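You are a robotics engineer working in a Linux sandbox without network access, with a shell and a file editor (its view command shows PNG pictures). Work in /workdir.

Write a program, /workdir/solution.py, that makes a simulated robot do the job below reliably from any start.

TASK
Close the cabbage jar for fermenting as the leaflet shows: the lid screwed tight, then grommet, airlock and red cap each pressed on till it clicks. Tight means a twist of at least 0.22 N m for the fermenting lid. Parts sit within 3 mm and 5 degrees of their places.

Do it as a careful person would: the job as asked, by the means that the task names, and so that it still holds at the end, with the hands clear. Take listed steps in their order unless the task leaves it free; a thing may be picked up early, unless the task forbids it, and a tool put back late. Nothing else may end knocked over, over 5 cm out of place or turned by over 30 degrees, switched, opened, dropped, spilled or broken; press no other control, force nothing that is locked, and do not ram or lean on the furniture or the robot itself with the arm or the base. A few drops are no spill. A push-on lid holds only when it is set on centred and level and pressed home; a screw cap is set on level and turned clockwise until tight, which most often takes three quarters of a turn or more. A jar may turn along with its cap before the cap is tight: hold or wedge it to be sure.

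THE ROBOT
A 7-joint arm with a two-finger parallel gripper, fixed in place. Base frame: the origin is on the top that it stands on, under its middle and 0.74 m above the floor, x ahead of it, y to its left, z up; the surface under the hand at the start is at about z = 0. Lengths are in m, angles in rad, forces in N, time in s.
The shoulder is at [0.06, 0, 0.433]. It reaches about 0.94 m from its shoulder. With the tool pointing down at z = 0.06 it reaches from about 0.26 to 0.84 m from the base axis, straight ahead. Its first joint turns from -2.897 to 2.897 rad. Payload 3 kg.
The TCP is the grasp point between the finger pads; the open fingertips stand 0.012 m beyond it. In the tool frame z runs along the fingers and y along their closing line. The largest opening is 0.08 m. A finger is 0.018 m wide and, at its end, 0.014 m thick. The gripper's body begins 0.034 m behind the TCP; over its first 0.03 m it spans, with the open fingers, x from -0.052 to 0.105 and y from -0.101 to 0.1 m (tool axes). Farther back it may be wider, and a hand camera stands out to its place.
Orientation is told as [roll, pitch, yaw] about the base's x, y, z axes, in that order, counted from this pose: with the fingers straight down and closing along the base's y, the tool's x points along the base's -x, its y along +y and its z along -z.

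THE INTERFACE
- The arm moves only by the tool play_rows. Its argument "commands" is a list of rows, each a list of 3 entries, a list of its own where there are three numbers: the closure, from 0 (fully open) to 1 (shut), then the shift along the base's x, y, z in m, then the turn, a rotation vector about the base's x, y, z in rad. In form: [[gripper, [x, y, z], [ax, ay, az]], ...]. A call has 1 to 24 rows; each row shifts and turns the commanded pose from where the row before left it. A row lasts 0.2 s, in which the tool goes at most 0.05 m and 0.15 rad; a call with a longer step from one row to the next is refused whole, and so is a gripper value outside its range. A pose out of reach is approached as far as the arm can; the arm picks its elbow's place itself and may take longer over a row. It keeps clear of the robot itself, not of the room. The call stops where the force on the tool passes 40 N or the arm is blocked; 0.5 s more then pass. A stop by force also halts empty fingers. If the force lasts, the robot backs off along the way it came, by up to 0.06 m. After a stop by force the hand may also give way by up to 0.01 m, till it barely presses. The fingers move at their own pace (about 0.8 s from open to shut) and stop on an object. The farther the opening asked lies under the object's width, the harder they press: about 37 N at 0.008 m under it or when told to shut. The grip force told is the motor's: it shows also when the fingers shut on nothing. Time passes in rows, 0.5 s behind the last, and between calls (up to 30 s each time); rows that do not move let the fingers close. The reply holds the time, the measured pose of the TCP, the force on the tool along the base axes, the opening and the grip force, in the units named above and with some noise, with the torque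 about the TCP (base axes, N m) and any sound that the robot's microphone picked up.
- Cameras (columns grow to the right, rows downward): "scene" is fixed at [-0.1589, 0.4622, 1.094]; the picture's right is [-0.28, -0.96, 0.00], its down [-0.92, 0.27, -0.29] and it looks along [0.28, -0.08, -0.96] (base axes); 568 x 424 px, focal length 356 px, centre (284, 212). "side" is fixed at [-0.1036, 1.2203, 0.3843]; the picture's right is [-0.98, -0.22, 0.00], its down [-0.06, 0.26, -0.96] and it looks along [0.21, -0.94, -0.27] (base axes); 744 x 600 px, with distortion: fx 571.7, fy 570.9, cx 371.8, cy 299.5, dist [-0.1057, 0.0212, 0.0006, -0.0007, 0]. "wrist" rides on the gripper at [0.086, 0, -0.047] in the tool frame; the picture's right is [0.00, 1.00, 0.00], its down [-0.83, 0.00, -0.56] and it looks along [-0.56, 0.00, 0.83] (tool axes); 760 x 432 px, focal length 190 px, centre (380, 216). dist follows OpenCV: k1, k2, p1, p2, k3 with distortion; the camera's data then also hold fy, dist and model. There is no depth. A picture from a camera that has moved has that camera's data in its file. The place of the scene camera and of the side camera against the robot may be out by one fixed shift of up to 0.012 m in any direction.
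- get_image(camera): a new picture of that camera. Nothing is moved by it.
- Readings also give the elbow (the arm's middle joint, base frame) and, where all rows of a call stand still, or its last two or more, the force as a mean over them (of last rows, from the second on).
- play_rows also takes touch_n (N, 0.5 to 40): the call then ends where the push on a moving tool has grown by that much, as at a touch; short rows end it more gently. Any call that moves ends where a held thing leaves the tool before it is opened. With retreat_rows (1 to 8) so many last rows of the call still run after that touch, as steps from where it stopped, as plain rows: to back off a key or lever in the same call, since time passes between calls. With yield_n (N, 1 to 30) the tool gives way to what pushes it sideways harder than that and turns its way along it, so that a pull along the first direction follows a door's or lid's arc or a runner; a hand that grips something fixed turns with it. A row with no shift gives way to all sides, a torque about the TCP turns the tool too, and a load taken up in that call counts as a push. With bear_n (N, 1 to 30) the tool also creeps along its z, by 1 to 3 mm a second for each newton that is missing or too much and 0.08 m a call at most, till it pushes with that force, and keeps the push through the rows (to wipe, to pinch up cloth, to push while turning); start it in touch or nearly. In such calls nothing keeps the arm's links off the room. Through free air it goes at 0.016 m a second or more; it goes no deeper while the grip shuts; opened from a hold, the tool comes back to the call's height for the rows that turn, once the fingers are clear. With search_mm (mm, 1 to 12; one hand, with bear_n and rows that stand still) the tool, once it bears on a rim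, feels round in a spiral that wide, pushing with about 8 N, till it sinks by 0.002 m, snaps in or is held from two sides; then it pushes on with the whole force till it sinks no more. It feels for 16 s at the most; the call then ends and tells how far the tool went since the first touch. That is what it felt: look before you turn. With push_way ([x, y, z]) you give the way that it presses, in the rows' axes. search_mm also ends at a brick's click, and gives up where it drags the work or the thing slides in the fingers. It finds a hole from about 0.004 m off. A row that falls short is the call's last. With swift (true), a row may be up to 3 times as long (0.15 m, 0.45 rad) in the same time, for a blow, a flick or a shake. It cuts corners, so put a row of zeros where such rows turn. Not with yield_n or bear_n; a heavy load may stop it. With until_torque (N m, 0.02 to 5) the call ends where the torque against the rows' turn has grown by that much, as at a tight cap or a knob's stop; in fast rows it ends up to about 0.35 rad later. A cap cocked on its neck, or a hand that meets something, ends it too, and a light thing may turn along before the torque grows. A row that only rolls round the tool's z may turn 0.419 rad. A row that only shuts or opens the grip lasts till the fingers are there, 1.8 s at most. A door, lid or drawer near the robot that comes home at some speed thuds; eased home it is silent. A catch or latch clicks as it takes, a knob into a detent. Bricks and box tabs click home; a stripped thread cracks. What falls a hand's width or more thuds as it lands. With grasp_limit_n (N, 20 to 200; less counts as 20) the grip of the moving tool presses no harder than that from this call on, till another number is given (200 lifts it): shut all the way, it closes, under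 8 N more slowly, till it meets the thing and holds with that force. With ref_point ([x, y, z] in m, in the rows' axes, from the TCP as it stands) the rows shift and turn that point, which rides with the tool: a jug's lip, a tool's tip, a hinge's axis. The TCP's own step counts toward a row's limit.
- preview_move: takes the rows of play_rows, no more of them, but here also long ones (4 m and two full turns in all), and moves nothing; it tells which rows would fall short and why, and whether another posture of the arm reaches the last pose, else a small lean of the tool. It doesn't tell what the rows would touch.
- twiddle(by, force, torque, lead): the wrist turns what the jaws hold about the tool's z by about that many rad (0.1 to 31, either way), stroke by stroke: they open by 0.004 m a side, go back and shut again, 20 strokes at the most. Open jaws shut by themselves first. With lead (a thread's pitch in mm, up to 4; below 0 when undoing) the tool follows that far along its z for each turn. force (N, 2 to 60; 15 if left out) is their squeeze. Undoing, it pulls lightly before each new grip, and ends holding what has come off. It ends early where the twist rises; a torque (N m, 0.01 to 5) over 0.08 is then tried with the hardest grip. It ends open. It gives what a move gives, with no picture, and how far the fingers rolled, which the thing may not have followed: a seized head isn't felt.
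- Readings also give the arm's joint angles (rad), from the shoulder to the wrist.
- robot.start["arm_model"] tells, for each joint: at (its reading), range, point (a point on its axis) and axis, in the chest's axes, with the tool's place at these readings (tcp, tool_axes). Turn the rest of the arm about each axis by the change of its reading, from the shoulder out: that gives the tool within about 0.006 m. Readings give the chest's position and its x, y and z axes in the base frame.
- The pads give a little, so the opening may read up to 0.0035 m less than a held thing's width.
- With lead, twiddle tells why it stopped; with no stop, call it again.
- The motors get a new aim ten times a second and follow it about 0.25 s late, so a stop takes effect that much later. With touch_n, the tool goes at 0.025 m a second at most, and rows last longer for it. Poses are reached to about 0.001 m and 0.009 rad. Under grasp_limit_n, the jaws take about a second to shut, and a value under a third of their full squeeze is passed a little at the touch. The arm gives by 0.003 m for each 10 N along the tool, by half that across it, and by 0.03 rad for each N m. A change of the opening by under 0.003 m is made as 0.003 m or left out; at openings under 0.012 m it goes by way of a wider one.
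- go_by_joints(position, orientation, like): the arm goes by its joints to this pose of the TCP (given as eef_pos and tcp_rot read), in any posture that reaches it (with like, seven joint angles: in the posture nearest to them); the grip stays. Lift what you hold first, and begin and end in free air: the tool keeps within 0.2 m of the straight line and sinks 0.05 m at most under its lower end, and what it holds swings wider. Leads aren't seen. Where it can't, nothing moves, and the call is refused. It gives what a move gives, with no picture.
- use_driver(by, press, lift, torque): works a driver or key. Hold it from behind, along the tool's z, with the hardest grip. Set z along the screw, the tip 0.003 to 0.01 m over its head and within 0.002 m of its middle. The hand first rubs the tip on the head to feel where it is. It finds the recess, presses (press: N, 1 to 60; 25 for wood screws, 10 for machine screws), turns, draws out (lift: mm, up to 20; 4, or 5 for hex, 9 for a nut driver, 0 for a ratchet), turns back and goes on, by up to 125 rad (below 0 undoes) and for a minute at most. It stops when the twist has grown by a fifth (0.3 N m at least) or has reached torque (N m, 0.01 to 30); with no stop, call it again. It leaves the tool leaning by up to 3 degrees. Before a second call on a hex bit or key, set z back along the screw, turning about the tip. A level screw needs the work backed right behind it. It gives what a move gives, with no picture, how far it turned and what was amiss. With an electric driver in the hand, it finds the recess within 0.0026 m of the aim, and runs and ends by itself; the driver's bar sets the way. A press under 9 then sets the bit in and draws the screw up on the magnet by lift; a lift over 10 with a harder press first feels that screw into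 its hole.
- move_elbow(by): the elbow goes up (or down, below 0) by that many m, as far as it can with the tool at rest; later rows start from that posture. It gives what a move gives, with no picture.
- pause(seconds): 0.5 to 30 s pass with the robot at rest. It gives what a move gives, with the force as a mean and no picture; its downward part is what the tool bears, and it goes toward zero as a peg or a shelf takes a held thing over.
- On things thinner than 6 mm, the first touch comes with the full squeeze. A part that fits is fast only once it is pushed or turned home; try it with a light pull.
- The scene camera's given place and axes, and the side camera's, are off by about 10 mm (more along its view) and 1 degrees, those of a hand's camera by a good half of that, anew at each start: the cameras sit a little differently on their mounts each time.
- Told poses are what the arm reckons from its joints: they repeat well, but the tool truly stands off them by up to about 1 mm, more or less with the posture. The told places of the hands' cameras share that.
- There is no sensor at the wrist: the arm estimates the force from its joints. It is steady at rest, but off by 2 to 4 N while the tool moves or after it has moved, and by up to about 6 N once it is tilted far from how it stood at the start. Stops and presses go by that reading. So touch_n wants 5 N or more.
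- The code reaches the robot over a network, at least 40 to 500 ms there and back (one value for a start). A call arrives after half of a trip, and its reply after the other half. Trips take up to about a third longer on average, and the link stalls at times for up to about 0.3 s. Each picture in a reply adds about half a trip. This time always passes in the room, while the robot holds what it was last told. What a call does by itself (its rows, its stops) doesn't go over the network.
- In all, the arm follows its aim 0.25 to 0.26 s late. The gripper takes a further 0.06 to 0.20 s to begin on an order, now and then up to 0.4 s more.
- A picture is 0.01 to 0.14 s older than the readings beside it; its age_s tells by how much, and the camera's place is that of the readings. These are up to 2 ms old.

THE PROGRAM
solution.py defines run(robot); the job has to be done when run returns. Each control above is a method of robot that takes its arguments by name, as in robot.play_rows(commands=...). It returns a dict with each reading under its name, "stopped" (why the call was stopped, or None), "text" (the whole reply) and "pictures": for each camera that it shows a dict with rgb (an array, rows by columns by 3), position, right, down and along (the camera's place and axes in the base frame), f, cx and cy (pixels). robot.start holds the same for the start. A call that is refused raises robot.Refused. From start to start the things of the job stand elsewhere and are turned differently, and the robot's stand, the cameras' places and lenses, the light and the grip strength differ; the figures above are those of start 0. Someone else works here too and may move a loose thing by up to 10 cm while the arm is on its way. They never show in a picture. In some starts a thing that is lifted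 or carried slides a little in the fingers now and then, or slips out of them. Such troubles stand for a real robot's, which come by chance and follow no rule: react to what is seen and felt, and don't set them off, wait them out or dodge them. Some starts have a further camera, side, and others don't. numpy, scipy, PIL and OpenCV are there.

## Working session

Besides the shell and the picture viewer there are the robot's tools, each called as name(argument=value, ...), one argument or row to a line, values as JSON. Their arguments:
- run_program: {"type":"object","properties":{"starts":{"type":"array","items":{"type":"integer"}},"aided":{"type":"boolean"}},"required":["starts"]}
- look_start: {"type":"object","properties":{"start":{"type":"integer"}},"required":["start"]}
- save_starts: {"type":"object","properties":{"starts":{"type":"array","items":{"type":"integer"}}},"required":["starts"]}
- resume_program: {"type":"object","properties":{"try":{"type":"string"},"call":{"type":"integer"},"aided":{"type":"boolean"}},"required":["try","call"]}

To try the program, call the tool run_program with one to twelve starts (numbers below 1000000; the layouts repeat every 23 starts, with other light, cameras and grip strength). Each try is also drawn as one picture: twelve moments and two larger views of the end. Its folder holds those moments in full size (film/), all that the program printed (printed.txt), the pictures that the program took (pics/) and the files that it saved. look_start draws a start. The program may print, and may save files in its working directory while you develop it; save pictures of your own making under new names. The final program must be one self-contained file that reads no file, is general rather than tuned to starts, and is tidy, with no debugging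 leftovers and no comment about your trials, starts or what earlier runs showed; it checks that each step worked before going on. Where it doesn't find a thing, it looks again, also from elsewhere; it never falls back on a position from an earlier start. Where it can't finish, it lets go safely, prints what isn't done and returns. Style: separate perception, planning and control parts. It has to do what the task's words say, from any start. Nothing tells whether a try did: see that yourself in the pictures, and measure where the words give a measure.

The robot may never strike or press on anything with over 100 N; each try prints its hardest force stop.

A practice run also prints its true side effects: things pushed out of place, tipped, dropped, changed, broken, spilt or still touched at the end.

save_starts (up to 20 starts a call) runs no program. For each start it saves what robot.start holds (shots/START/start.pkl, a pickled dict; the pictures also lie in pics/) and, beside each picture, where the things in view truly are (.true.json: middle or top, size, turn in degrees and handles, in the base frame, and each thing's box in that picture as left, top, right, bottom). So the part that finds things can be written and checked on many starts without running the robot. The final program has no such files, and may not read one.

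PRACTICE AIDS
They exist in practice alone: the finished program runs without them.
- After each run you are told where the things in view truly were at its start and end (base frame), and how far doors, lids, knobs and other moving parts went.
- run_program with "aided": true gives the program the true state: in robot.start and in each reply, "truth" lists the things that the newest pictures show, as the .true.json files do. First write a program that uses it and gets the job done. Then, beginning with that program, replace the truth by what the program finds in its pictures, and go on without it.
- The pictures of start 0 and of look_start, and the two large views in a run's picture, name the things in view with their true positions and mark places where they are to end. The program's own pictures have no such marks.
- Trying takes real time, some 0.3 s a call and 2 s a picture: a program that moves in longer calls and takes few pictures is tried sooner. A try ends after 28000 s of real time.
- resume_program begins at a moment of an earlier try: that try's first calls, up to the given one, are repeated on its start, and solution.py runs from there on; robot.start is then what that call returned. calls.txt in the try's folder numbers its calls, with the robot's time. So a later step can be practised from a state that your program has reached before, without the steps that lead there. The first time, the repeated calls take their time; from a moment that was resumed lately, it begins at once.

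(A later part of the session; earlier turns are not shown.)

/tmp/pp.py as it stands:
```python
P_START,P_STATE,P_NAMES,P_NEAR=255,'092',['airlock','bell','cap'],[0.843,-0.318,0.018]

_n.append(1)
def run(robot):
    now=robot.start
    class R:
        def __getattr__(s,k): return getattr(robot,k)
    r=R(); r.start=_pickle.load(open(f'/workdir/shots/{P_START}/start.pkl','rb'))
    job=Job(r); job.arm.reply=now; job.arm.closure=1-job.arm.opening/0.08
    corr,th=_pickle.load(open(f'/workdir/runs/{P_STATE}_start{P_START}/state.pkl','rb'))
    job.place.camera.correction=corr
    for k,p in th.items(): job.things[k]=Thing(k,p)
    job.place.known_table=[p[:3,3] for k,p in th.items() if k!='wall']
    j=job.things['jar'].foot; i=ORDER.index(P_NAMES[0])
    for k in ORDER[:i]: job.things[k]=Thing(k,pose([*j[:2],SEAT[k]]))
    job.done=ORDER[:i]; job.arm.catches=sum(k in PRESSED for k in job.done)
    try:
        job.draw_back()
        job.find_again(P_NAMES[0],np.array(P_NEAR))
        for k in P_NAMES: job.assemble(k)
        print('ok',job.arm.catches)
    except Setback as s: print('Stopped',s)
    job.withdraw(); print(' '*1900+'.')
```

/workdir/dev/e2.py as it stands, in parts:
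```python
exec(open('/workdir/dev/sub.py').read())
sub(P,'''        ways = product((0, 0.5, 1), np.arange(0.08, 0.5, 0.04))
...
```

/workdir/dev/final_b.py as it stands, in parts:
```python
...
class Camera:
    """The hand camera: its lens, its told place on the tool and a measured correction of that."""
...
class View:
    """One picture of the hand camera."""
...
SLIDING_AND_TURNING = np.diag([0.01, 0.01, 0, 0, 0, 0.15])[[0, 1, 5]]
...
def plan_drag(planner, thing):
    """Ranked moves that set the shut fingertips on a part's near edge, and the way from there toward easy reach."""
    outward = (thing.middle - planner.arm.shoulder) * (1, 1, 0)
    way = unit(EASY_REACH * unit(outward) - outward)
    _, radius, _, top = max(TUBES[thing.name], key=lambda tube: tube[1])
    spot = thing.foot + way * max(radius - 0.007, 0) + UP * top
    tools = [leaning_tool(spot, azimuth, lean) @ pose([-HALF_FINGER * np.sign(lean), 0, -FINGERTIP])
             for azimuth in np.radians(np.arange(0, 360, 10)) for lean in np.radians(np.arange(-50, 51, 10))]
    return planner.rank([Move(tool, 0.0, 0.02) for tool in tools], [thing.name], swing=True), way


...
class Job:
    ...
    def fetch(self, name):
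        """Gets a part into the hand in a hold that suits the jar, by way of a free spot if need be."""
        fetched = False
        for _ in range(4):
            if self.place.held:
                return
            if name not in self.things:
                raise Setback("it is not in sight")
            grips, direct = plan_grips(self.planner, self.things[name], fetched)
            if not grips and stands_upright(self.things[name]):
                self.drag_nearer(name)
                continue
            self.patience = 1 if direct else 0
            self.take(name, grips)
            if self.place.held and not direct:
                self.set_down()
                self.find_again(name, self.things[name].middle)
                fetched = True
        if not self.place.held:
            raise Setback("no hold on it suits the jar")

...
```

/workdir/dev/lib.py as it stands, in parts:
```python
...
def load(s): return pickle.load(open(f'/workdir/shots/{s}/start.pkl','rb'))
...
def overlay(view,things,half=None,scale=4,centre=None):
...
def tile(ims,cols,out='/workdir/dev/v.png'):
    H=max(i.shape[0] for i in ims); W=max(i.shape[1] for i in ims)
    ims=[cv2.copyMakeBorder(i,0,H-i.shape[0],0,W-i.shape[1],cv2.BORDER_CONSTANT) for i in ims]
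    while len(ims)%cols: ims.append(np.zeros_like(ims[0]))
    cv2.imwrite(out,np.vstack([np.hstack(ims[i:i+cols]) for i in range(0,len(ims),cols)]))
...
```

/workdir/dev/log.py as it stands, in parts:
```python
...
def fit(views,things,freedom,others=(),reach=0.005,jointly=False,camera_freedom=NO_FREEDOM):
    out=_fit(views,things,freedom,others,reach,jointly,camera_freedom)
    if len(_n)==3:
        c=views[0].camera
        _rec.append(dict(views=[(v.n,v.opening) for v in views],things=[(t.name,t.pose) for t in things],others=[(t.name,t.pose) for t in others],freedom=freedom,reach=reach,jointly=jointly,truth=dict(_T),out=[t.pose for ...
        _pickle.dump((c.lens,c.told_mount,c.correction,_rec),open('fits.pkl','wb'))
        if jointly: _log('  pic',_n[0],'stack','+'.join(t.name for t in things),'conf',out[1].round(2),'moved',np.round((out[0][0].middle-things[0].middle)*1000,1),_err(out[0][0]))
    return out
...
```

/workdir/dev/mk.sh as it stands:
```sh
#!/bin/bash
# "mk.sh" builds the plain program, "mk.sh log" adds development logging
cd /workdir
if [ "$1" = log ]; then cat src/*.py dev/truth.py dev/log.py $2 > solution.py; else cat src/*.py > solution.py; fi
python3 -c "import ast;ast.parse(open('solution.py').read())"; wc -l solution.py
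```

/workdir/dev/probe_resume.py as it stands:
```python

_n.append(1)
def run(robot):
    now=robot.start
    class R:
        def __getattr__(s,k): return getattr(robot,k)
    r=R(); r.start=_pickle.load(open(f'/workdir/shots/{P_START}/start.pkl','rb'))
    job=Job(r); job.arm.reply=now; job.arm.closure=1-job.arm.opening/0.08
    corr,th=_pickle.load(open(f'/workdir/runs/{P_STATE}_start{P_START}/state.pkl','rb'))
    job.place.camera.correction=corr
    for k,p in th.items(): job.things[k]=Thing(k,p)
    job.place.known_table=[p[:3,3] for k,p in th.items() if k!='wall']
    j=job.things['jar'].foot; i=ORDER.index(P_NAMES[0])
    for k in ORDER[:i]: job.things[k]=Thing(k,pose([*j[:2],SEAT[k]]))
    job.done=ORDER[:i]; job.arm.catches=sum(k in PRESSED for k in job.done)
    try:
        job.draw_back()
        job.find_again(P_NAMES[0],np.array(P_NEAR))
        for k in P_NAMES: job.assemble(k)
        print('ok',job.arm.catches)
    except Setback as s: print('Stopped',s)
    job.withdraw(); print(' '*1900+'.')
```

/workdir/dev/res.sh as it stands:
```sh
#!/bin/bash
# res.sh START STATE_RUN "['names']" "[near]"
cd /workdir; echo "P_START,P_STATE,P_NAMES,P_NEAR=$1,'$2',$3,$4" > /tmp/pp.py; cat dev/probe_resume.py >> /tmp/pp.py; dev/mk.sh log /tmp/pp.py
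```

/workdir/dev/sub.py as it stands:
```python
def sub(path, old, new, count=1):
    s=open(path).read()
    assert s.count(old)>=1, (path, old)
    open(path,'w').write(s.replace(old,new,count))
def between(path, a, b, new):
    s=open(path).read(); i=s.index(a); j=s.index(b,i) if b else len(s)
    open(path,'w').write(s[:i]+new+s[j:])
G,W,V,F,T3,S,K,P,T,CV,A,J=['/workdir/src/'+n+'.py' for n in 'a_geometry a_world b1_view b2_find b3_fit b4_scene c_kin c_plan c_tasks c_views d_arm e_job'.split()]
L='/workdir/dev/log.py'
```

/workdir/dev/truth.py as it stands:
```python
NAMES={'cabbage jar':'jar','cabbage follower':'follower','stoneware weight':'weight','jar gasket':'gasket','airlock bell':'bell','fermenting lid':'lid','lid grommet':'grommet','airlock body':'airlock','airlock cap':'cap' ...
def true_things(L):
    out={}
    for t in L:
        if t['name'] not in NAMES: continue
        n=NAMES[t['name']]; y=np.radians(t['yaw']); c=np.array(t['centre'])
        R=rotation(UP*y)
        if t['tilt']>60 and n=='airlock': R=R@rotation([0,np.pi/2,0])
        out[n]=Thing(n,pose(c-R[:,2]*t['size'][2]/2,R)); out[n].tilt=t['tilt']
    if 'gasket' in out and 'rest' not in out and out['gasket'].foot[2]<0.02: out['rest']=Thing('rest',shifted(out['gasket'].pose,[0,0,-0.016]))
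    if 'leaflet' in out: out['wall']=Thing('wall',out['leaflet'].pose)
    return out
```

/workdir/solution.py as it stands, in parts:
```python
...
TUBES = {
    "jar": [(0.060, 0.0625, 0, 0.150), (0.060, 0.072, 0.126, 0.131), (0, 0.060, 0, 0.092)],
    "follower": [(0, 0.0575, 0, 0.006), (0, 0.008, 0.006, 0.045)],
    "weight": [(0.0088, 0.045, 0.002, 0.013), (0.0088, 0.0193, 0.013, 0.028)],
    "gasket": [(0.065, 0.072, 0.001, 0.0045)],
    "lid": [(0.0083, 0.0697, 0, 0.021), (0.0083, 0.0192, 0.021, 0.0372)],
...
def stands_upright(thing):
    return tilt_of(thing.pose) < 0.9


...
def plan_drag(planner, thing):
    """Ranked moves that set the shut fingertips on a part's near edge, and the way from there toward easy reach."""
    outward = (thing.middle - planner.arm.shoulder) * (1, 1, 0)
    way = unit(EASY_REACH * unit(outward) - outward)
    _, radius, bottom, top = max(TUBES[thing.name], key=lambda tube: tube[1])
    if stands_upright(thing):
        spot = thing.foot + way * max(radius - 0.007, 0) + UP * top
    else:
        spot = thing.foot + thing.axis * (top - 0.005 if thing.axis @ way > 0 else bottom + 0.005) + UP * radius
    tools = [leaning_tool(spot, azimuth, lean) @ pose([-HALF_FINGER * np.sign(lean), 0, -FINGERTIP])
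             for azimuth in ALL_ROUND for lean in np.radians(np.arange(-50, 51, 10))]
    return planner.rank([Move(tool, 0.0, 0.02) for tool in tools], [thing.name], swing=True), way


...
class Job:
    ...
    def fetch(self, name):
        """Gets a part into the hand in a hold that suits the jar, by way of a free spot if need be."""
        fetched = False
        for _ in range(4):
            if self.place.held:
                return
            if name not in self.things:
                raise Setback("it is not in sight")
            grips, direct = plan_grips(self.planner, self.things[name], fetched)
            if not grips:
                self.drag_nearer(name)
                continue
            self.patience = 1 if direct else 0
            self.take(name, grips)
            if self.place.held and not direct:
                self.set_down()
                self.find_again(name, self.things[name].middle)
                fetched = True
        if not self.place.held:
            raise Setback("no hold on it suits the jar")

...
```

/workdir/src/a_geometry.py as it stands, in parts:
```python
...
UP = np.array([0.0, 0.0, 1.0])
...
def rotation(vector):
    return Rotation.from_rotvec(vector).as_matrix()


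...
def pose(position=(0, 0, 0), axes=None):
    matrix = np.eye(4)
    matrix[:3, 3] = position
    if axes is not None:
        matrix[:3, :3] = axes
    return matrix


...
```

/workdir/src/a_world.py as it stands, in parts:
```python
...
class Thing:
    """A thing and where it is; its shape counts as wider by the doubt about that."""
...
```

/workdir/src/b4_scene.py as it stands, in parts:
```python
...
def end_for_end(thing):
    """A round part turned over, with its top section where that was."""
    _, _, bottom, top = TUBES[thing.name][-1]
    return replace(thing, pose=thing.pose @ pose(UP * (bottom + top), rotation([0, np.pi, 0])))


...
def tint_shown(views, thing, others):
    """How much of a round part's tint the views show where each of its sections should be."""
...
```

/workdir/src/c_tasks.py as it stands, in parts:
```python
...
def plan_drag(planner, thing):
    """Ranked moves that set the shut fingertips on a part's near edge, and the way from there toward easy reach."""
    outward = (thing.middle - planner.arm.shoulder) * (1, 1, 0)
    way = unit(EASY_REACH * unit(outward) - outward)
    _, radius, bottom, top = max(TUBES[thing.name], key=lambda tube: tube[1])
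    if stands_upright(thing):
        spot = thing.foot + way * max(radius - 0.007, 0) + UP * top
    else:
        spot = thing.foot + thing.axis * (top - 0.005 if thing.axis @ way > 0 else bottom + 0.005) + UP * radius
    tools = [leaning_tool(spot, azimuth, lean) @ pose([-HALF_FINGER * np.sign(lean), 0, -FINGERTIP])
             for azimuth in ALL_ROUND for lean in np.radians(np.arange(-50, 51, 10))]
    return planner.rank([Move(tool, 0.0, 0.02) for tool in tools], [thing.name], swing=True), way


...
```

```bash
cd /workdir && cut -c1-150 runs/094_start255/printed.txt | head -30; cat > /tmp/r4.py <<'E'
exec(open('/workdir/dev/lib.py').read())
import os
lens,tm,corr,rec=pickle.load(open('/workdir/runs/092_start255/fits.pkl','rb'))
from PIL import Image
cam=Camera.__new__(Camera); cam.lens,cam.told_mount,cam.correction=lens,tm,corr
files=sorted(glob.glob('/workdir/runs/094_start255/pics/*_wrist.png'),key=lambda f:int(f.split('/')[-1].split('_')[0]))
def view(n):
    p=json.load(open(files[n][:-3]+'json')); p['rgb']=np.array(Image.open(files[n]).convert('RGB')); return View(cam,p,0.08)
print(len(files))
V=[view(n) for n in (-4,-3,-2)]
c=np.array([0.893,-0.283,0.0178]); R=rotation(UP*np.radians(-9))@rotation([0,np.pi/2,0]); a=Thing('airlock',pose(c-R[:,2]*0.039,R))
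ims=[]
for t in (a,end_for_end(a)):
    (f,),(cf,)=fit(V,[t],SLIDING_AND_TURNING,[],0.004); print(cf,tint_shown(V,f,[]),f.middle,f.axis)
    ims+=[overlay(v,[f],half=70,scale=3) for v in V]
tile(ims,3)
E
python3 /tmp/r4.py
```

```text
find_again airlock t 599.3 [ 0.8238 -0.2982  0.1383]
  pic 3 fallen airlock (array([ 0.894, -0.283,  0.018]), 'err [ 1.1  0.3 -0.2] tilt 90/90')
  pic 6 fallen airlock (array([ 0.912, -0.285,  0.018]), 'err [18.8 -2.3 -0.2] tilt 90/90')
drag_nearer airlock t 638.5 [ 0.7435 -0.2353  0.0851]
airlock: the arm finds no way there
recover airlock t 638.5 [ 0.7435 -0.2353  0.0851]
  pic 8 stack lid+grommet conf [0.75 0.74] moved [-0.5  0.7  0. ] err [-0.  -0.3 -0.4] tilt 0/0
find_again airlock t 660.0 [ 0.4167 -0.0899  0.3009]
  pic 11 fallen airlock (array([ 0.894, -0.283,  0.018]), 'err [ 1.3  0.3 -0.2] tilt 90/90')
  pic 14 fallen airlock (array([ 0.912, -0.285,  0.018]), 'err [18.9 -2.2 -0.2] tilt 90/90')
drag_nearer airlock t 695.9 [ 0.7443 -0.2349  0.085 ]
airlock: the arm finds no way there
recover airlock t 695.9 [ 0.7443 -0.2349  0.085 ]
  pic 16 stack lid+grommet conf [0.73 0.73] moved [-0.1  0.1  0. ] err [-0.1 -0.2 -0.4] tilt 0/0
find_again airlock t 721.0 [ 0.416  -0.0893  0.301 ]
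  pic 19 fallen airlock (array([ 0.894, -0.283,  0.018]), 'err [ 1.3  0.1 -0.2] tilt 90/90')
  pic 22 fallen airlock (array([ 0.894, -0.283,  0.018]), 'err [ 1.2  0.3 -0.2] tilt 90/90')
drag_nearer airlock t 756.9 [ 0.7437 -0.235   0.0856]
airlock: the arm finds no way there
recover airlock t 756.9 [ 0.7437 -0.235   0.0856]
  pic 24 stack lid+grommet conf [0.69 0.73] moved [0.1 0.  0. ] err [-0.  -0.2 -0.4] tilt 0/0
find_again airlock t 779.4 [ 0.4157 -0.0894  0.3012]
  pic 27 fallen airlock (array([ 0.894, -0.283,  0.018]), 'err [ 1.   0.2 -0.2] tilt 90/90')
  pic 30 fallen airlock (array([ 0.912, -0.286,  0.018]), 'err [18.9 -2.6 -0.2] tilt 90/90')
drag_nearer airlock t 815.5 [ 0.7436 -0.2354  0.0851]
airlock: the arm finds no way there
recover airlock t 815.5 [ 0.7436 -0.2354  0.0851]
  pic 32 stack lid+grommet conf [0.72 0.78] moved [ 0.  -0.1  0. ] err [-0.  -0.3 -0.4] tilt 0/0
find_again airlock t 837.2 [ 0.4159 -0.0889  0.3013]
  pic 35 fallen airlock (array([ 0.894, -0.283,  0.018]), 'err [ 1.1  0.2 -0.2] tilt 90/90')
64
0.6332905624852035 0.9519796967506409 [ 0.89435256 -0.28254253  0.0178    ] [ 9.88799097e-01 -1.49252622e-01  2.22044605e-16]
0.6346033559852388 0.9476668834686279 [ 0.91175858 -0.28513833  0.0178    ] [-9.88541044e-01  1.50952327e-01 -3.44509285e-16]
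```

View /workdir/dev/v.png

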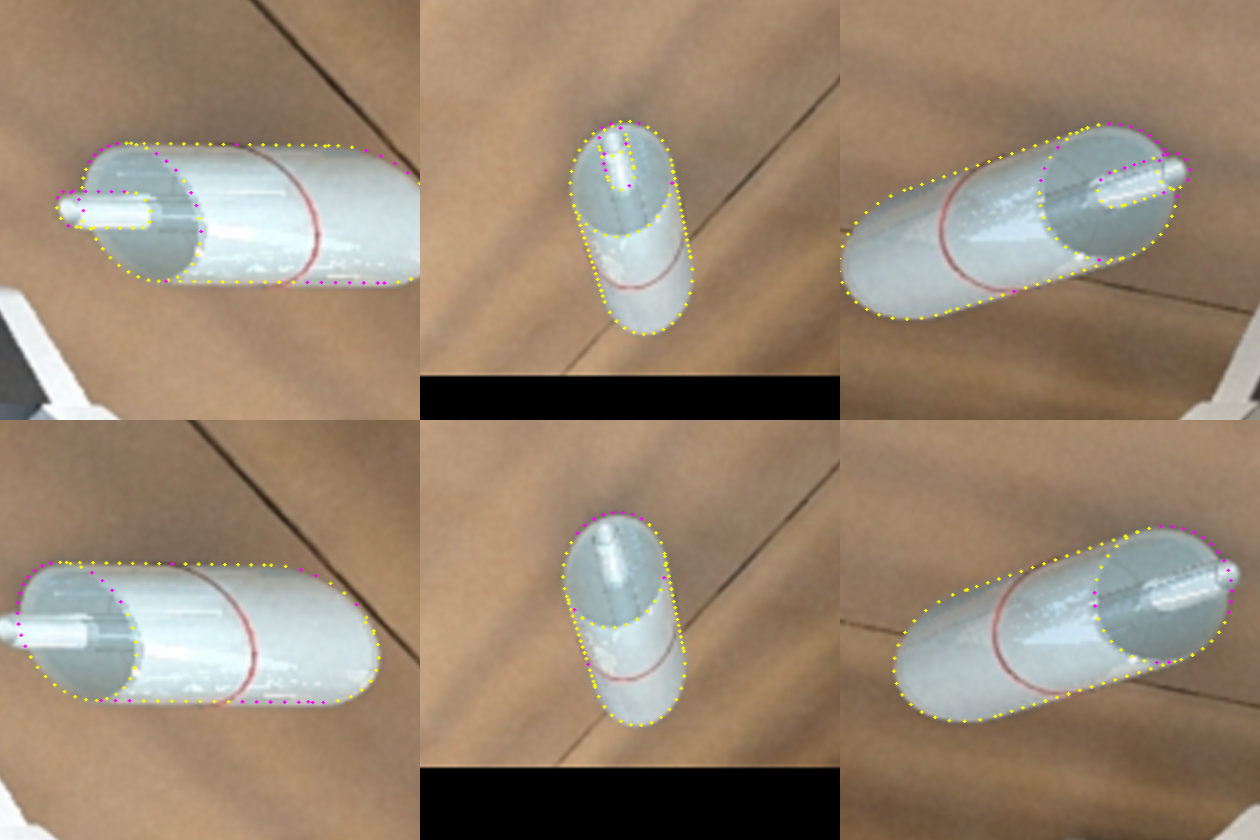

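```bash
cd /workdir && python3 - <<'E'
exec(open('/workdir/dev/sub.py').read())
sub(T,'(top - 0.005 if thing.axis @ way > 0 else bottom + 0.005)','(top - 0.003 if thing.axis @ way > 0 else bottom + 0.003)')
E
dev/res.sh 255 092 "['airlock','bell','cap']" "[0.843,-0.318,0.018]"
```

```text
2285 solution.py
```

resume_program(
  try="092_start255",
  call=331,
  aided=true,
)

```text
start 255: the program ran to its end; ended at 1246 s after 392 calls; force stops 0; side effects: none; picture: runs/095_start255/film.png
truly, at the start (base frame, m): cabbage jar middle [0.416, -0.09, 0.075], turned 156.0 degrees; cabbage follower middle [0.578, 0.126, 0.023], turned 92.0 degrees; stoneware weight middle [0.196, 0.075, 0.014], turned -142.0 degrees; jar gasket middle [0.34, 0.185, 0.018], turned -61.0 degrees; airlock bell middle [0.699, -0.471, 0.018], turned 60.0 degrees; fermenting lid middle [0.714, -0.143, 0.019], turned -30.0 degrees; lid grommet middle [0.67, -0.371, 0.009], turned 143.0 degrees; airlock body middle [0.829, -0.305, 0.018], turned -45.0 degrees; airlock cap middle [0.621, -0.052, 0.006], turned -153.0 degrees; airlock block middle [0.615, -0.247, 0.012], turned -45.0 degrees
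truly, at the end (base frame, m): cabbage jar middle [0.416, -0.089, 0.075], turned 154.0 degrees; cabbage follower middle [0.416, -0.089, 0.115], turned -161.0 degrees; stoneware weight middle [0.416, -0.089, 0.111], turned -41.0 degrees; jar gasket middle [0.416, -0.088, 0.132], turned -163.0 degrees; airlock bell middle [0.699, -0.471, 0.018], turned 60.0 degrees; fermenting lid middle [0.416, -0.089, 0.153], turned 28.0 degrees; lid grommet middle [0.416, -0.089, 0.171], turned 43.0 degrees; airlock body middle [0.89, -0.315, 0.018], turned 79.0 degrees; airlock cap middle [0.621, -0.052, 0.006], turned -153.0 degrees
[0.74 0.72] moved [-0.1 -0.1  0. ] err [-0.2 -0.3 -0.4] tilt 0/0
find_again airlock t 1193.8 [ 0.4159 -0.0892  0.3012]
  pic 77 fallen airlock (array([ 0.891, -0.315,  0.018]), 'err [ 0.9  0.1 -0.2] tilt 90/90')
  pic 80 fallen airlock (array([ 0.891, -0.315,  0.018]), 'err [ 1.3  0.1 -0.2] tilt 90/90')
drag_nearer airlock t 1229.8 [ 0.7356 -0.2597  0.0858]
airlock: the arm finds no way there
Stopped the airlock did not get to its place
withdraw t 1229.8 [ 0.7356 -0.2597  0.0858]
FINAL follower 0.0/0 weight 0.0/0 gasket 1.0/0 lid 0.0/0 grommet 0.0/0 airlock 525.1/90 bell 475.4/0 cap 208.3/0
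                                                                                                                                                                                                                                                                                                                                                                                                                                                                                                                                                                                                                                                                                                                                                                                                                                                                                                                                                                                                                                                                                                                                                                                                                                                                                                                                                                                                                                                                                                                                                                                                                                                                                                                                                                                                                                                                                                                                                                            .
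```

```bash
cd /workdir && cut -c1-150 runs/095_start255/printed.txt | head -40
```

```text
find_again airlock t 599.5 [ 0.8237 -0.2989  0.1385]
  pic 3 fallen airlock (array([ 0.894, -0.283,  0.018]), 'err [ 0.9  0.2 -0.2] tilt 90/90')
  pic 6 fallen airlock (array([ 0.912, -0.285,  0.018]), 'err [19.  -2.4 -0.2] tilt 90/90')
drag_nearer airlock t 638.8 [ 0.7438 -0.235   0.0851]
   stop t 658.1 [0.8757, -0.2811, 0.0506] [1.1, -0.8, 0.2] stopped in row 10: the force on the tool changed by as much as was ask
find_again airlock t 661.5 [ 0.8647 -0.2765  0.0892]
  pic 9 fallen airlock (array([ 0.894, -0.284,  0.018]), 'err [ 0.8 -0.1 -0.2] tilt 90/90')
  pic 12 fallen airlock (array([ 0.895, -0.284,  0.018]), 'err [ 1.6 -0.1 -0.2] tilt 90/90')
drag_nearer airlock t 704.0 [ 0.7436 -0.2363  0.0859]
find_again airlock t 723.4 [ 0.8647 -0.2753  0.0857]
  pic 15 fallen airlock (array([ 0.893, -0.289,  0.018]), 'err [ 1.3 -0.1 -0.2] tilt 90/90')
  pic 18 fallen airlock (array([ 0.911, -0.292,  0.018]), 'err [19.1 -2.6 -0.2] tilt 90/90')
drag_nearer airlock t 762.4 [ 0.7424 -0.2403  0.0853]
   stop t 778.6 [0.8728, -0.284, 0.0503] [1.0, -0.5, 0.3] stopped in row 8: the force on the tool changed by as much as was aske
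find_again airlock t 784.9 [ 0.8054 -0.2606  0.0494]
  pic 21 fallen airlock (array([ 0.891, -0.315,  0.018]), 'err [ 1.  -0.1 -0.2] tilt 90/90')
  pic 24 fallen airlock (array([ 0.891, -0.315,  0.018]), 'err [ 0.8 -0.1 -0.2] tilt 90/90')
drag_nearer airlock t 823.8 [ 0.735  -0.2599  0.0853]
airlock: the arm finds no way there
recover airlock t 823.8 [ 0.735  -0.2599  0.0853]
  pic 26 stack lid+grommet conf [0.72 0.73] moved [-0.7  0.8  0. ] err [-0.2 -0.1 -0.4] tilt 0/0
find_again airlock t 846.0 [ 0.4168 -0.0896  0.3009]
  pic 29 fallen airlock (array([ 0.891, -0.315,  0.018]), 'err [ 0.8 -0.1 -0.2] tilt 90/90')
  pic 32 fallen airlock (array([ 0.891, -0.315,  0.018]), 'err [ 1.5  0.  -0.2] tilt 90/90')
drag_nearer airlock t 882.2 [ 0.7353 -0.2602  0.0855]
airlock: the arm finds no way there
recover airlock t 882.2 [ 0.7353 -0.2602  0.0855]
  pic 34 stack lid+grommet conf [0.74 0.76] moved [ 0.1 -0.2  0. ] err [-0.1 -0.3 -0.4] tilt 0/0
find_again airlock t 904.2 [ 0.4154 -0.0887  0.301 ]
  pic 37 fallen airlock (array([ 0.891, -0.315,  0.018]), 'err [ 1.  -0.1 -0.2] tilt 90/90')
  pic 40 fallen airlock (array([ 0.89 , -0.315,  0.018]), 'err [ 0.5  0.1 -0.2] tilt 90/90')
drag_nearer airlock t 940.2 [ 0.7353 -0.26    0.0859]
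airlock: the arm finds no way there
recover airlock t 940.2 [ 0.7353 -0.26    0.0859]
  pic 42 stack lid+grommet conf [0.71 0.72] moved [0.1 0.1 0. ] err [-0.  -0.2 -0.4] tilt 0/0
find_again airlock t 962.7 [ 0.4158 -0.0892  0.3009]
  pic 45 fallen airlock (array([ 0.891, -0.315,  0.018]), 'err [ 0.8  0.1 -0.2] tilt 90/90')
  pic 48 fallen airlock (array([ 0.908, -0.318,  0.018]), 'err [18.4 -3.2 -0.2] tilt 90/90')
drag_nearer airlock t 998.9 [ 0.7357 -0.2602  0.0858]
airlock: the arm finds no way there
```

```bash
cd /workdir && python3 - <<'E'
exec(open('/workdir/dev/sub.py').read())
sub(T,'''    _, radius, bottom, top = max(TUBES[thing.name], key=lambda tube: tube[1])
    if stands_upright(thing):
        spot = thing.foot + way * max(radius - 0.007, 0) + UP * top
    else:
        spot = thing.foot + thing.axis * (top - 0.003 if thing.axis @ way > 0 else bottom + 0.003) + UP * radius
''','''    _, radius, _, top = max(TUBES[thing.name], key=lambda tube: tube[1])
    spot = thing.foot + way * max(radius - 0.007, 0) + UP * top
''')
sub(J,'''            if not grips:
''','''            if not grips and stands_upright(self.things[name]):
''')
E
dev/mk.sh; cp solution.py dev/final_c.py; dev/mk.sh log; cat dev/sum.py
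```

```text
2125 solution.py
2259 solution.py
import sys,glob,re
for d in sorted(glob.glob(f'/workdir/runs/{sys.argv[1]}_start*'),key=lambda x:int(x.split('start')[1])):
    t=open(d+'/printed.txt').read().splitlines()
    print(d.split('/')[-1], '|', ' | '.join(l.strip()[:70] for l in t if re.match(r'(\w+: |Stopped|The jar|Traceback|\w*Error|pics|reseat)',l) or 'REFUSED' in l or 'RRT' in l or 'ASIDE' in l or 'its limit' in l or 'thud' in l or 'crack' in l or 'pop' in l))
```

run_program(
  starts=[260,261,262,263,264,265,266,267,268,269,270,271],
  aided=true,
)

```text
start 260: the program ran to its end; ended at 1044 s after 546 calls; force stops 0; side effects: none; picture: runs/096_start260/film.png
truly, at the start (base frame, m): cabbage jar middle [0.425, 0.15, 0.075], turned -111.0 degrees; cabbage follower middle [0.224, 0.053, 0.023], turned 171.0 degrees; stoneware weight middle [0.029, 0.403, 0.014], turned -121.0 degrees; jar gasket middle [0.3, 0.406, 0.018], turned -29.0 degrees; airlock bell middle [0.442, -0.204, 0.018], turned -126.0 degrees; fermenting lid middle [0.575, 0.022, 0.019], turned -35.0 degrees; lid grommet middle [0.356, -0.083, 0.009], turned 0.0 degrees; airlock body middle [0.709, -0.207, 0.018], turned 122.0 degrees; airlock cap middle [0.665, -0.086, 0.006], turned -140.0 degrees; airlock block middle [0.474, -0.106, 0.012], turned -45.0 degrees; sauerkraut leaflet middle [0.818, 0.057, 0.133], turned -44.0 degrees
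truly, at the end (base frame, m): cabbage jar middle [0.426, 0.149, 0.075], turned -115.0 degrees; cabbage follower middle [0.425, 0.149, 0.115], turned 74.0 degrees; stoneware weight middle [0.426, 0.15, 0.111], turned -104.0 degrees; jar gasket middle [0.427, 0.149, 0.132], turned 88.0 degrees; airlock bell middle [0.426, 0.149, 0.208], turned -175.0 degrees; fermenting lid middle [0.426, 0.149, 0.153], turned 151.0 degrees; lid grommet middle [0.426, 0.149, 0.171], turned -2.0 degrees; airlock body middle [0.426, 0.149, 0.201], turned 39.0 degrees; airlock cap middle [0.426, 0.149, 0.237], turned -121.0 degrees; airlock block middle [0.474, -0.106, 0.012], turned -45.0 degrees
tilt 1/0 w 0.0799
press_home cap t 991.4 [0.4247 0.149  0.3051]
   stop t 1009.1 [0.4241, 0.1492, 0.2565] [-0.3, 1.0, 2.3] stopped in row 7: the force on the tool changed by as much as was aske
   HEARD snap t 1021.2 [0.4243, 0.1493, 0.2554] [-1.2, -0.5, 10.1]
   press 0.0(+0,+1,2) 0.1(-0,+1,4) 0.2(-1,+1,6) 0.2(+0,+1,6) 0.3(-0,+1,8) 0.4(-1,+1,10) 0.4(-1,+1,10) 1.1(-1,+0,10) 1.0(+1,+0,5) 0.2(-0,-1,-0) catches 3
The jar is closed.
withdraw t 1026.6 [0.424  0.149  0.2868]
FINAL follower 1.0/0 weight 1.0/0 gasket 1.0/0 lid 0.0/0 grommet 0.0/0 airlock 0.0/0 bell 0.0/0 cap 0.0/0
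pics 71 calls 475
                                                                                                                                                                                                                                                                                                                                                                                                                                                                                                                                                                                                                                                                                                                                                                                                                                                                                                                                                                                                                                                                                                                                                                                                                                                                                                                                                                                                                                                                                                                                                                                                                                                                                                                                                                                                                                                                                                                                                                            .

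start 261: the program ran to its end; ended at 791 s after 469 calls; force stops 0; side effects: none; picture: runs/096_start261/film.png
truly, at the start (base frame, m): cabbage jar middle [0.312, 0.211, 0.075], turned -96.0 degrees; cabbage follower middle [0.111, 0.304, 0.023], turned -75.0 degrees; stoneware weight middle [0.266, 0.59, 0.014], turned -105.0 degrees; jar gasket middle [0.424, 0.464, 0.018], turned -84.0 degrees; airlock bell middle [0.281, -0.156, 0.018], turned 53.0 degrees; fermenting lid middle [0.377, 0.035, 0.019], turned -95.0 degrees; lid grommet middle [0.22, -0.211, 0.009], turned -138.0 degrees; airlock body middle [0.452, 0.205, 0.018], turned -119.0 degrees; airlock cap middle [0.434, -0.127, 0.006], turned -17.0 degrees; sauerkraut leaflet middle [0.65, -0.129, 0.133], turned -96.0 degrees; airlock block middle [0.26, -0.01, 0.012], turned -90.0 degrees
truly, at the end (base frame, m): cabbage jar middle [0.312, 0.211, 0.075], turned -103.0 degrees; cabbage follower middle [0.311, 0.212, 0.115], turned -122.0 degrees; stoneware weight middle [0.311, 0.211, 0.111], turned -142.0 degrees; jar gasket middle [0.312, 0.211, 0.132], turned -29.0 degrees; airlock bell middle [0.313, 0.211, 0.208], turned 133.0 degrees; fermenting lid middle [0.312, 0.211, 0.153], turned 117.0 degrees; lid grommet middle [0.312, 0.211, 0.171], turned -48.0 degrees; airlock body middle [0.312, 0.211, 0.201], turned 24.0 degrees; airlock cap middle [0.312, 0.211, 0.239], turned 43.0 degrees; airlock block middle [0.26, -0.01, 0.012], turned -90.0 degrees
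.4]
let_go t 752.1 [0.3127 0.2109 0.2501]
inspect cap t 755.1 [0.3133 0.211  0.2775]
  pic 69 fit cap 1 conf 0.83 moved [-0.1  0.  -0.7] err [-0.4 -0.3 -0.7] tilt 1/0 w 0.0800
press_home cap t 764.9 [0.3118 0.2105 0.3049]
   HEARD snap t 778.4 [0.3117, 0.2105, 0.2564] [1.3, -0.8, 0.6]
   stop t 778.4 [0.3117, 0.2105, 0.2564] [1.3, -0.8, 0.6] stopped in row 9: the force on the tool changed by as much as was aske
The jar is closed.
withdraw t 780.2 [0.3119 0.2103 0.2862]
FINAL follower 1.4/0 weight 1.0/0 gasket 0.0/0 lid 0.0/0 grommet 0.0/0 airlock 0.0/0 bell 1.0/0 cap 0.0/0
pics 70 calls 399
                                                                                                                                                                                                                                                                                                                                                                                                                                                                                                                                                                                                                                                                                                                                                                                                                                                                                                                                                                                                                                                                                                                                                                                                                                                                                                                                                                                                                                                                                                                                                                                                                                                                                                                                                                                                                                                                          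                                                                                                  .

start 262: the program ran to its end; ended at 818 s after 536 calls; force stops 0; side effects: none; picture: runs/096_start262/film.png
truly, at the start (base frame, m): cabbage jar middle [0.448, -0.143, 0.075], turned -178.0 degrees; cabbage follower middle [0.659, -0.248, 0.023], turned -5.0 degrees; stoneware weight middle [0.742, -0.03, 0.014], turned 111.0 degrees; jar gasket middle [0.662, -0.468, 0.018], turned 167.0 degrees; airlock bell middle [0.269, -0.041, 0.018], turned 128.0 degrees; fermenting lid middle [0.221, -0.392, 0.019], turned 2.0 degrees; lid grommet middle [0.342, -0.132, 0.009], turned 177.0 degrees; airlock body middle [0.267, -0.187, 0.045], turned -42.0 degrees; airlock cap middle [0.023, -0.348, 0.006], turned 163.0 degrees; airlock block middle [0.275, -0.218, 0.012], turned -171.0 degrees
truly, at the end (base frame, m): cabbage jar middle [0.447, -0.143, 0.075], turned -179.0 degrees; cabbage follower middle [0.447, -0.142, 0.115], turned 84.0 degrees; stoneware weight middle [0.447, -0.143, 0.111], turned -120.0 degrees; jar gasket middle [0.446, -0.142, 0.132], turned 126.0 degrees; airlock bell middle [0.448, -0.142, 0.208], turned 119.0 degrees; fermenting lid middle [0.447, -0.143, 0.153], turned -118.0 degrees; lid grommet middle [0.447, -0.143, 0.171], turned 177.0 degrees; airlock body middle [0.447, -0.143, 0.201], turned -52.0 degrees; airlock cap middle [0.448, -0.143, 0.239], turned -117.0 degrees; airlock block middle [0.275, -0.219, 0.012], turned -171.0 degrees
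.8 [ 0.4477 -0.143   0.2512]
inspect cap t 771.6 [ 0.4472 -0.1431  0.2784]
  pic 69 fit cap 1 conf 0.79 moved [-0.4  0.1 -1.6] err [-1.4  0.5 -1.6] tilt 1/0 w 0.0797
press_home cap t 788.5 [ 0.4465 -0.1423  0.305 ]
   HEARD snap t 802.1 [0.447, -0.1424, 0.2564] [-0.9, -0.3, -0.6]
   stop t 802.1 [0.447, -0.1424, 0.2564] [-0.9, -0.3, -0.6] stopped in row 8: the force on the tool changed by as much as was aske
The jar is closed.
withdraw t 803.9 [ 0.4472 -0.1426  0.2864]
FINAL follower 1.0/0 weight 0.0/0 gasket 1.4/0 lid 0.0/0 grommet 0.0/0 airlock 0.0/0 bell 1.4/0 cap 1.0/0
pics 70 calls 454
                                                                                                                                                                                                                                                                                                                                                                                                                                                                                                                                                                                                                                                                                                                                                                                                                                                                                                                                                                                                                                                                                                                                                                                                                                                                                                                                                                                                                                                                                                                                                                                                                                                                                                                                                                                                                                                                          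                                                                                                  .

start 263: the program ran to its end; ended at 888 s after 540 calls; force stops 0; side effects: none; picture: runs/096_start263/film.png
truly, at the start (base frame, m): cabbage jar middle [0.403, -0.139, 0.075], turned 86.0 degrees; cabbage follower middle [0.417, 0.119, 0.023], turned 19.0 degrees; stoneware weight middle [0.174, -0.209, 0.014], turned -97.0 degrees; jar gasket middle [0.204, 0.167, 0.018], turned 20.0 degrees; airlock bell middle [0.842, -0.157, 0.018], turned 144.0 degrees; fermenting lid middle [0.64, 0.07, 0.019], turned 0.0 degrees; lid grommet middle [0.887, -0.053, 0.009], turned -141.0 degrees; airlock body middle [0.587, -0.148, 0.018], turned -24.0 degrees; airlock cap middle [0.789, 0.048, 0.006], turned 120.0 degrees
truly, at the end (base frame, m): cabbage jar middle [0.403, -0.139, 0.075], turned 84.0 degrees; cabbage follower middle [0.403, -0.139, 0.115], turned -103.0 degrees; stoneware weight middle [0.402, -0.138, 0.111], turned 71.0 degrees; jar gasket middle [0.402, -0.138, 0.132], turned -41.0 degrees; airlock bell middle [0.402, -0.139, 0.208], turned -45.0 degrees; fermenting lid middle [0.403, -0.139, 0.153], turned 179.0 degrees; lid grommet middle [0.403, -0.139, 0.171], turned 19.0 degrees; airlock body middle [0.403, -0.139, 0.201], turned -34.0 degrees; airlock cap middle [0.403, -0.139, 0.239], turned -80.0 degrees
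 855.6 [ 0.4032 -0.1386  0.253 ]
inspect cap t 858.5 [ 0.4027 -0.1387  0.2806]
  pic 78 fit cap 1 conf 0.88 moved [-0.2 -0.2 -1.1] err [-0.4  0.4 -1.1] tilt 0/0 w 0.0800
press_home cap t 867.0 [ 0.403  -0.1381  0.3049]
   HEARD snap t 877.6 [0.4031, -0.138, 0.2569] [-1.3, 1.5, 1.9]
   stop t 877.6 [0.4031, -0.138, 0.2569] [-1.3, 1.5, 1.9] stopped in row 8: the force on the tool changed by as much as was aske
The jar is closed.
withdraw t 879.6 [ 0.4031 -0.1382  0.2867]
FINAL follower 0.0/0 weight 1.4/0 gasket 1.4/0 lid 0.0/0 grommet 0.0/0 airlock 0.0/0 bell 1.0/0 cap 0.0/0
pics 79 calls 461
                                                                                                                                                                                                                                                                                                                                                                                                                                                                                                                                                                                                                                                                                                                                                                                                                                                                                                                                                                                                                                                                                                                                                                                                                                                                                                                                                                                                                                                                                                                                                                                                                                                                                                                                                                                                                                                                          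                                                                                                  .

start 264: the program ran to its end; ended at 874 s after 540 calls; force stops 0; side effects: none; picture: runs/096_start264/film.png
truly, at the start (base frame, m): cabbage jar middle [0.739, 0.048, 0.075], turned -153.0 degrees; cabbage follower middle [0.577, 0.34, 0.023], turned 129.0 degrees; stoneware weight middle [0.749, 0.457, 0.014], turned -95.0 degrees; jar gasket middle [0.866, 0.231, 0.018], turned -131.0 degrees; airlock bell middle [0.468, -0.196, 0.018], turned 63.0 degrees; fermenting lid middle [0.531, -0.035, 0.019], turned 100.0 degrees; lid grommet middle [0.342, 0.047, 0.009], turned -52.0 degrees; airlock body middle [0.292, -0.195, 0.018], turned -84.0 degrees; airlock cap middle [0.33, -0.096, 0.006], turned -80.0 degrees; sauerkraut leaflet middle [0.561, -0.31, 0.133], turned -133.0 degrees; airlock block middle [0.389, 0.021, 0.012], turned -135.0 degrees
truly, at the end (base frame, m): cabbage jar middle [0.739, 0.048, 0.075], turned -155.0 degrees; cabbage follower middle [0.739, 0.048, 0.115], turned 107.0 degrees; stoneware weight middle [0.739, 0.048, 0.111], turned 132.0 degrees; jar gasket middle [0.739, 0.049, 0.132], turned -11.0 degrees; airlock bell middle [0.738, 0.049, 0.208], turned 153.0 degrees; fermenting lid middle [0.739, 0.048, 0.153], turned 178.0 degrees; lid grommet middle [0.739, 0.048, 0.171], turned -21.0 degrees; airlock body middle [0.739, 0.048, 0.201], turned -60.0 degrees; airlock cap middle [0.739, 0.048, 0.239], turned -60.0 degrees; airlock block middle [0.389, 0.021, 0.012], turned -135.0 degrees
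.7]
let_go t 829.9 [0.7391 0.0482 0.2516]
inspect cap t 832.8 [0.7397 0.048  0.2791]
  pic 70 fit cap 1 conf 0.82 moved [ 0.5 -0.1 -0.7] err [-0.4  0.1 -0.7] tilt 1/0 w 0.0800
press_home cap t 850.5 [0.7385 0.0485 0.3049]
   HEARD snap t 860.3 [0.7386, 0.0481, 0.257] [-1.2, -1.7, 1.6]
   stop t 860.3 [0.7386, 0.0481, 0.257] [-1.2, -1.7, 1.6] stopped in row 8: the force on the tool changed by as much as was aske
The jar is closed.
withdraw t 862.3 [0.7382 0.048  0.2872]
FINAL follower 0.0/0 weight 0.0/0 gasket 1.0/0 lid 0.0/0 grommet 0.0/0 airlock 0.0/0 bell 1.4/0 cap 0.0/0
pics 71 calls 469
                                                                                                                                                                                                                                                                                                                                                                                                                                                                                                                                                                                                                                                                                                                                                                                                                                                                                                                                                                                                                                                                                                                                                                                                                                                                                                                                                                                                                                                                                                                                                                                                                                                                                                                                                                                                                                                                          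                                                                                                  .

start 265: the program ran to its end; ended at 863 s after 570 calls; force stops 0; side effects: none; picture: runs/096_start265/film.png
truly, at the start (base frame, m): cabbage jar middle [0.689, 0.12, 0.075], turned -54.0 degrees; cabbage follower middle [0.451, 0.361, 0.023], turned -131.0 degrees; stoneware weight middle [0.721, 0.53, 0.014], turned -68.0 degrees; jar gasket middle [0.818, 0.308, 0.018], turned -116.0 degrees; airlock bell middle [0.298, -0.02, 0.018], turned 155.0 degrees; fermenting lid middle [0.486, -0.069, 0.019], turned 130.0 degrees; lid grommet middle [0.615, -0.03, 0.009], turned 76.0 degrees; airlock body middle [0.489, 0.16, 0.018], turned -17.0 degrees; airlock cap middle [0.316, -0.166, 0.006], turned -107.0 degrees; airlock block middle [0.389, 0.021, 0.012], turned -135.0 degrees
truly, at the end (base frame, m): cabbage jar middle [0.689, 0.12, 0.075], turned -55.0 degrees; cabbage follower middle [0.689, 0.12, 0.115], turned -92.0 degrees; stoneware weight middle [0.689, 0.12, 0.111], turned -22.0 degrees; jar gasket middle [0.689, 0.12, 0.132], turned -13.0 degrees; airlock bell middle [0.689, 0.12, 0.208], turned 166.0 degrees; fermenting lid middle [0.689, 0.12, 0.153], turned 171.0 degrees; lid grommet middle [0.689, 0.12, 0.171], turned 147.0 degrees; airlock body middle [0.689, 0.12, 0.201], turned 78.0 degrees; airlock cap middle [0.689, 0.12, 0.237], turned 168.0 degrees; airlock block middle [0.389, 0.021, 0.012], turned -135.0 degrees
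ress_home cap t 826.7 [0.6896 0.1208 0.3054]
   stop t 838.7 [0.6901, 0.1207, 0.2568] [0.1, 0.1, -0.6] stopped in row 9: the force on the tool changed by as much as was aske
   HEARD snap t 850.5 [0.6901, 0.1208, 0.2554] [-0.4, 0.4, 9.5]
   press 0.0(+0,+0,-1) 0.1(+0,+0,1) 0.2(-0,+0,3) 0.2(-0,+0,3) 0.2(-1,-0,4) 0.3(+0,-0,6) 0.4(+0,-0,7) 0.4(+0,-0,7) 0.5(-0,-0,9) 1.4(-0,+0,9) 1.3(-0,+1,4) 0.3(-0,-0,-2) catches 3
The jar is closed.
withdraw t 854.6 [0.6896 0.1206 0.2867]
FINAL follower 0.0/0 weight 0.0/0 gasket 0.0/0 lid 0.0/0 grommet 0.0/0 airlock 0.0/0 bell 0.0/0 cap 0.0/0
pics 79 calls 489
                                                                                                                                                                                                                                                                                                                                                                                                                                                                                                                                                                                                                                                                                                                                                                                                                                                                                                                                                                                                                                                                                                                                                                                                                                                                                                                                                                                                                                                                                                                                                                                                                                                                                                                                                                                                                                                                          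                                                                                                  .

start 266: the program ran to its end; ended at 745 s after 472 calls; force stops 0; side effects: none; picture: runs/096_start266/film.png
truly, at the start (base frame, m): cabbage jar middle [0.509, -0.013, 0.075], turned 128.0 degrees; cabbage follower middle [0.369, 0.239, 0.023], turned -166.0 degrees; stoneware weight middle [0.585, 0.309, 0.014], turned -52.0 degrees; jar gasket middle [0.736, 0.075, 0.018], turned -111.0 degrees; airlock bell middle [0.378, -0.046, 0.018], turned -130.0 degrees; fermenting lid middle [0.375, -0.219, 0.019], turned -135.0 degrees; lid grommet middle [0.217, -0.312, 0.009], turned -16.0 degrees; airlock body middle [0.241, -0.048, 0.018], turned 49.0 degrees; airlock cap middle [0.23, -0.228, 0.006], turned -44.0 degrees
truly, at the end (base frame, m): cabbage jar middle [0.509, -0.013, 0.075], turned 124.0 degrees; cabbage follower middle [0.509, -0.013, 0.115], turned 140.0 degrees; stoneware weight middle [0.508, -0.013, 0.111], turned -176.0 degrees; jar gasket middle [0.507, -0.013, 0.132], turned -104.0 degrees; airlock bell middle [0.509, -0.013, 0.208], turned 0.0 degrees; fermenting lid middle [0.509, -0.013, 0.153], turned 1.0 degrees; lid grommet middle [0.509, -0.013, 0.171], turned 67.0 degrees; airlock body middle [0.509, -0.013, 0.201], turned -3.0 degrees; airlock cap middle [0.509, -0.013, 0.237], turned 6.0 degrees; airlock block middle [0.247, -0.12, 0.012], turned -135.0 degrees
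 tilt 2/0 w 0.0801
press_home cap t 712.1 [ 0.5094 -0.0138  0.305 ]
   stop t 720.9 [0.5094, -0.0139, 0.2571] [0.1, 0.9, 1.0] stopped in row 8: the force on the tool changed by as much as was aske
   HEARD snap t 730.6 [0.5091, -0.014, 0.2557] [-0.6, 0.5, 9.7]
   press 0.0(+0,+1,1) 0.2(-0,+1,2) 0.3(+1,+0,4) 0.3(+0,+0,4) 0.4(-1,+0,7) 0.6(+0,+2,9) 0.5(-0,+0,9) 1.4(-1,+1,10) 1.3(+2,+3,4) 0.7(+0,+1,-1) catches 3
The jar is closed.
withdraw t 734.9 [ 0.508  -0.0143  0.2862]
FINAL follower 0.0/0 weight 1.0/0 gasket 2.0/0 lid 0.0/0 grommet 0.0/0 airlock 0.0/0 bell 0.0/0 cap 0.0/0
pics 62 calls 410
                                                                                                                                                                                                                                                                                                                                                                                                                                                                                                                                                                                                                                                                                                                                                                                                                                                                                                                                                                                                                                                                                                                                                                                                                                                                                                                                                                                                                                                                                                                                                                                                                                                                                                                                                                                                                                                                          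                                                                                                  .

start 267: the program ran to its end; ended at 946 s after 603 calls; force stops 0; side effects: none; picture: runs/096_start267/film.png
truly, at the start (base frame, m): cabbage jar middle [0.528, -0.041, 0.075], turned 83.0 degrees; cabbage follower middle [0.391, 0.195, 0.023], turned -171.0 degrees; stoneware weight middle [0.529, 0.307, 0.014], turned 134.0 degrees; jar gasket middle [0.756, 0.052, 0.018], turned -105.0 degrees; airlock bell middle [0.298, -0.023, 0.018], turned 102.0 degrees; fermenting lid middle [0.425, -0.205, 0.019], turned -134.0 degrees; lid grommet middle [0.248, -0.336, 0.009], turned 69.0 degrees; airlock body middle [0.272, 0.076, 0.018], turned 152.0 degrees; airlock cap middle [0.246, -0.249, 0.006], turned 130.0 degrees
truly, at the end (base frame, m): cabbage jar middle [0.528, -0.041, 0.075], turned 81.0 degrees; cabbage follower middle [0.528, -0.041, 0.115], turned 18.0 degrees; stoneware weight middle [0.528, -0.041, 0.111], turned 154.0 degrees; jar gasket middle [0.529, -0.041, 0.132], turned 175.0 degrees; airlock bell middle [0.527, -0.041, 0.208], turned 112.0 degrees; fermenting lid middle [0.528, -0.041, 0.153], turned -56.0 degrees; lid grommet middle [0.528, -0.041, 0.171], turned -95.0 degrees; airlock body middle [0.528, -0.041, 0.201], turned -2.0 degrees; airlock cap middle [0.528, -0.041, 0.239], turned -60.0 degrees; airlock block middle [0.247, -0.12, 0.012], turned -135.0 degrees
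11.2 [ 0.5288 -0.041   0.2511]
inspect cap t 914.0 [ 0.5284 -0.0411  0.2787]
  pic 86 fit cap 1 conf 0.84 moved [-0.9  0.3 -0. ] err [-0.4  0.5 -0. ] tilt 0/0 w 0.0799
press_home cap t 922.4 [ 0.5285 -0.0412  0.3044]
   HEARD snap t 934.1 [0.5293, -0.0413, 0.257] [-0.7, -2.2, 0.2]
   stop t 934.1 [0.5293, -0.0413, 0.257] [-0.7, -2.2, 0.2] stopped in row 8: the force on the tool changed by as much as was aske
The jar is closed.
withdraw t 936.0 [ 0.5288 -0.041   0.287 ]
FINAL follower 0.0/0 weight 0.0/0 gasket 1.0/0 lid 0.0/0 grommet 0.0/0 airlock 0.0/0 bell 1.0/0 cap 0.0/0
pics 87 calls 514
                                                                                                                                                                                                                                                                                                                                                                                                                                                                                                                                                                                                                                                                                                                                                                                                                                                                                                                                                                                                                                                                                                                                                                                                                                                                                                                                                                                                                                                                                                                                                                                                                                                                                                                                                                                                                                                                          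                                                                                                  .

start 268: the program ran to its end; ended at 969 s after 627 calls; force stops 0; side effects: none; picture: runs/096_start268/film.png
truly, at the start (base frame, m): cabbage jar middle [0.406, 0.235, 0.075], turned 57.0 degrees; cabbage follower middle [0.606, 0.312, 0.023], turned -119.0 degrees; stoneware weight middle [0.761, 0.454, 0.014], turned -136.0 degrees; jar gasket middle [0.846, 0.182, 0.018], turned -130.0 degrees; airlock bell middle [0.34, 0.064, 0.018], turned 101.0 degrees; fermenting lid middle [0.519, -0.074, 0.019], turned -135.0 degrees; lid grommet middle [0.603, 0.07, 0.009], turned -13.0 degrees; airlock body middle [0.515, 0.116, 0.018], turned 118.0 degrees; airlock cap middle [0.296, -0.122, 0.006], turned 34.0 degrees; airlock block middle [0.389, 0.021, 0.012], turned -135.0 degrees; sauerkraut leaflet middle [0.577, -0.34, 0.133], turned -129.0 degrees
truly, at the end (base frame, m): cabbage jar middle [0.405, 0.235, 0.075], turned 54.0 degrees; cabbage follower middle [0.405, 0.235, 0.115], turned 46.0 degrees; stoneware weight middle [0.405, 0.236, 0.111], turned -100.0 degrees; jar gasket middle [0.406, 0.236, 0.132], turned -138.0 degrees; airlock bell middle [0.406, 0.235, 0.208], turned -178.0 degrees; fermenting lid middle [0.405, 0.235, 0.153], turned 113.0 degrees; lid grommet middle [0.405, 0.235, 0.171], turned 107.0 degrees; airlock body middle [0.405, 0.235, 0.201], turned 14.0 degrees; airlock cap middle [0.405, 0.235, 0.237], turned 97.0 degrees; airlock block middle [0.389, 0.021, 0.012], turned -135.0 degrees
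0.5] tilt 1/0 w 0.0800
press_home cap t 937.4 [0.4054 0.2347 0.3049]
   stop t 947.2 [0.4064, 0.2351, 0.2571] [0.7, -0.7, 1.6] stopped in row 6: the force on the tool changed by as much as was aske
   HEARD snap t 957.0 [0.4067, 0.2349, 0.2557] [-2.3, -0.2, 10.0]
   press 0.0(+0,-1,1) 0.1(-0,-1,3) 0.2(+1,-0,6) 0.2(+1,-1,6) 0.3(-0,-1,8) 0.4(-0,-1,9) 0.4(-0,-1,9) 1.4(-2,+1,10) 1.3(-1,+0,5) 0.4(-0,+0,-1) catches 3
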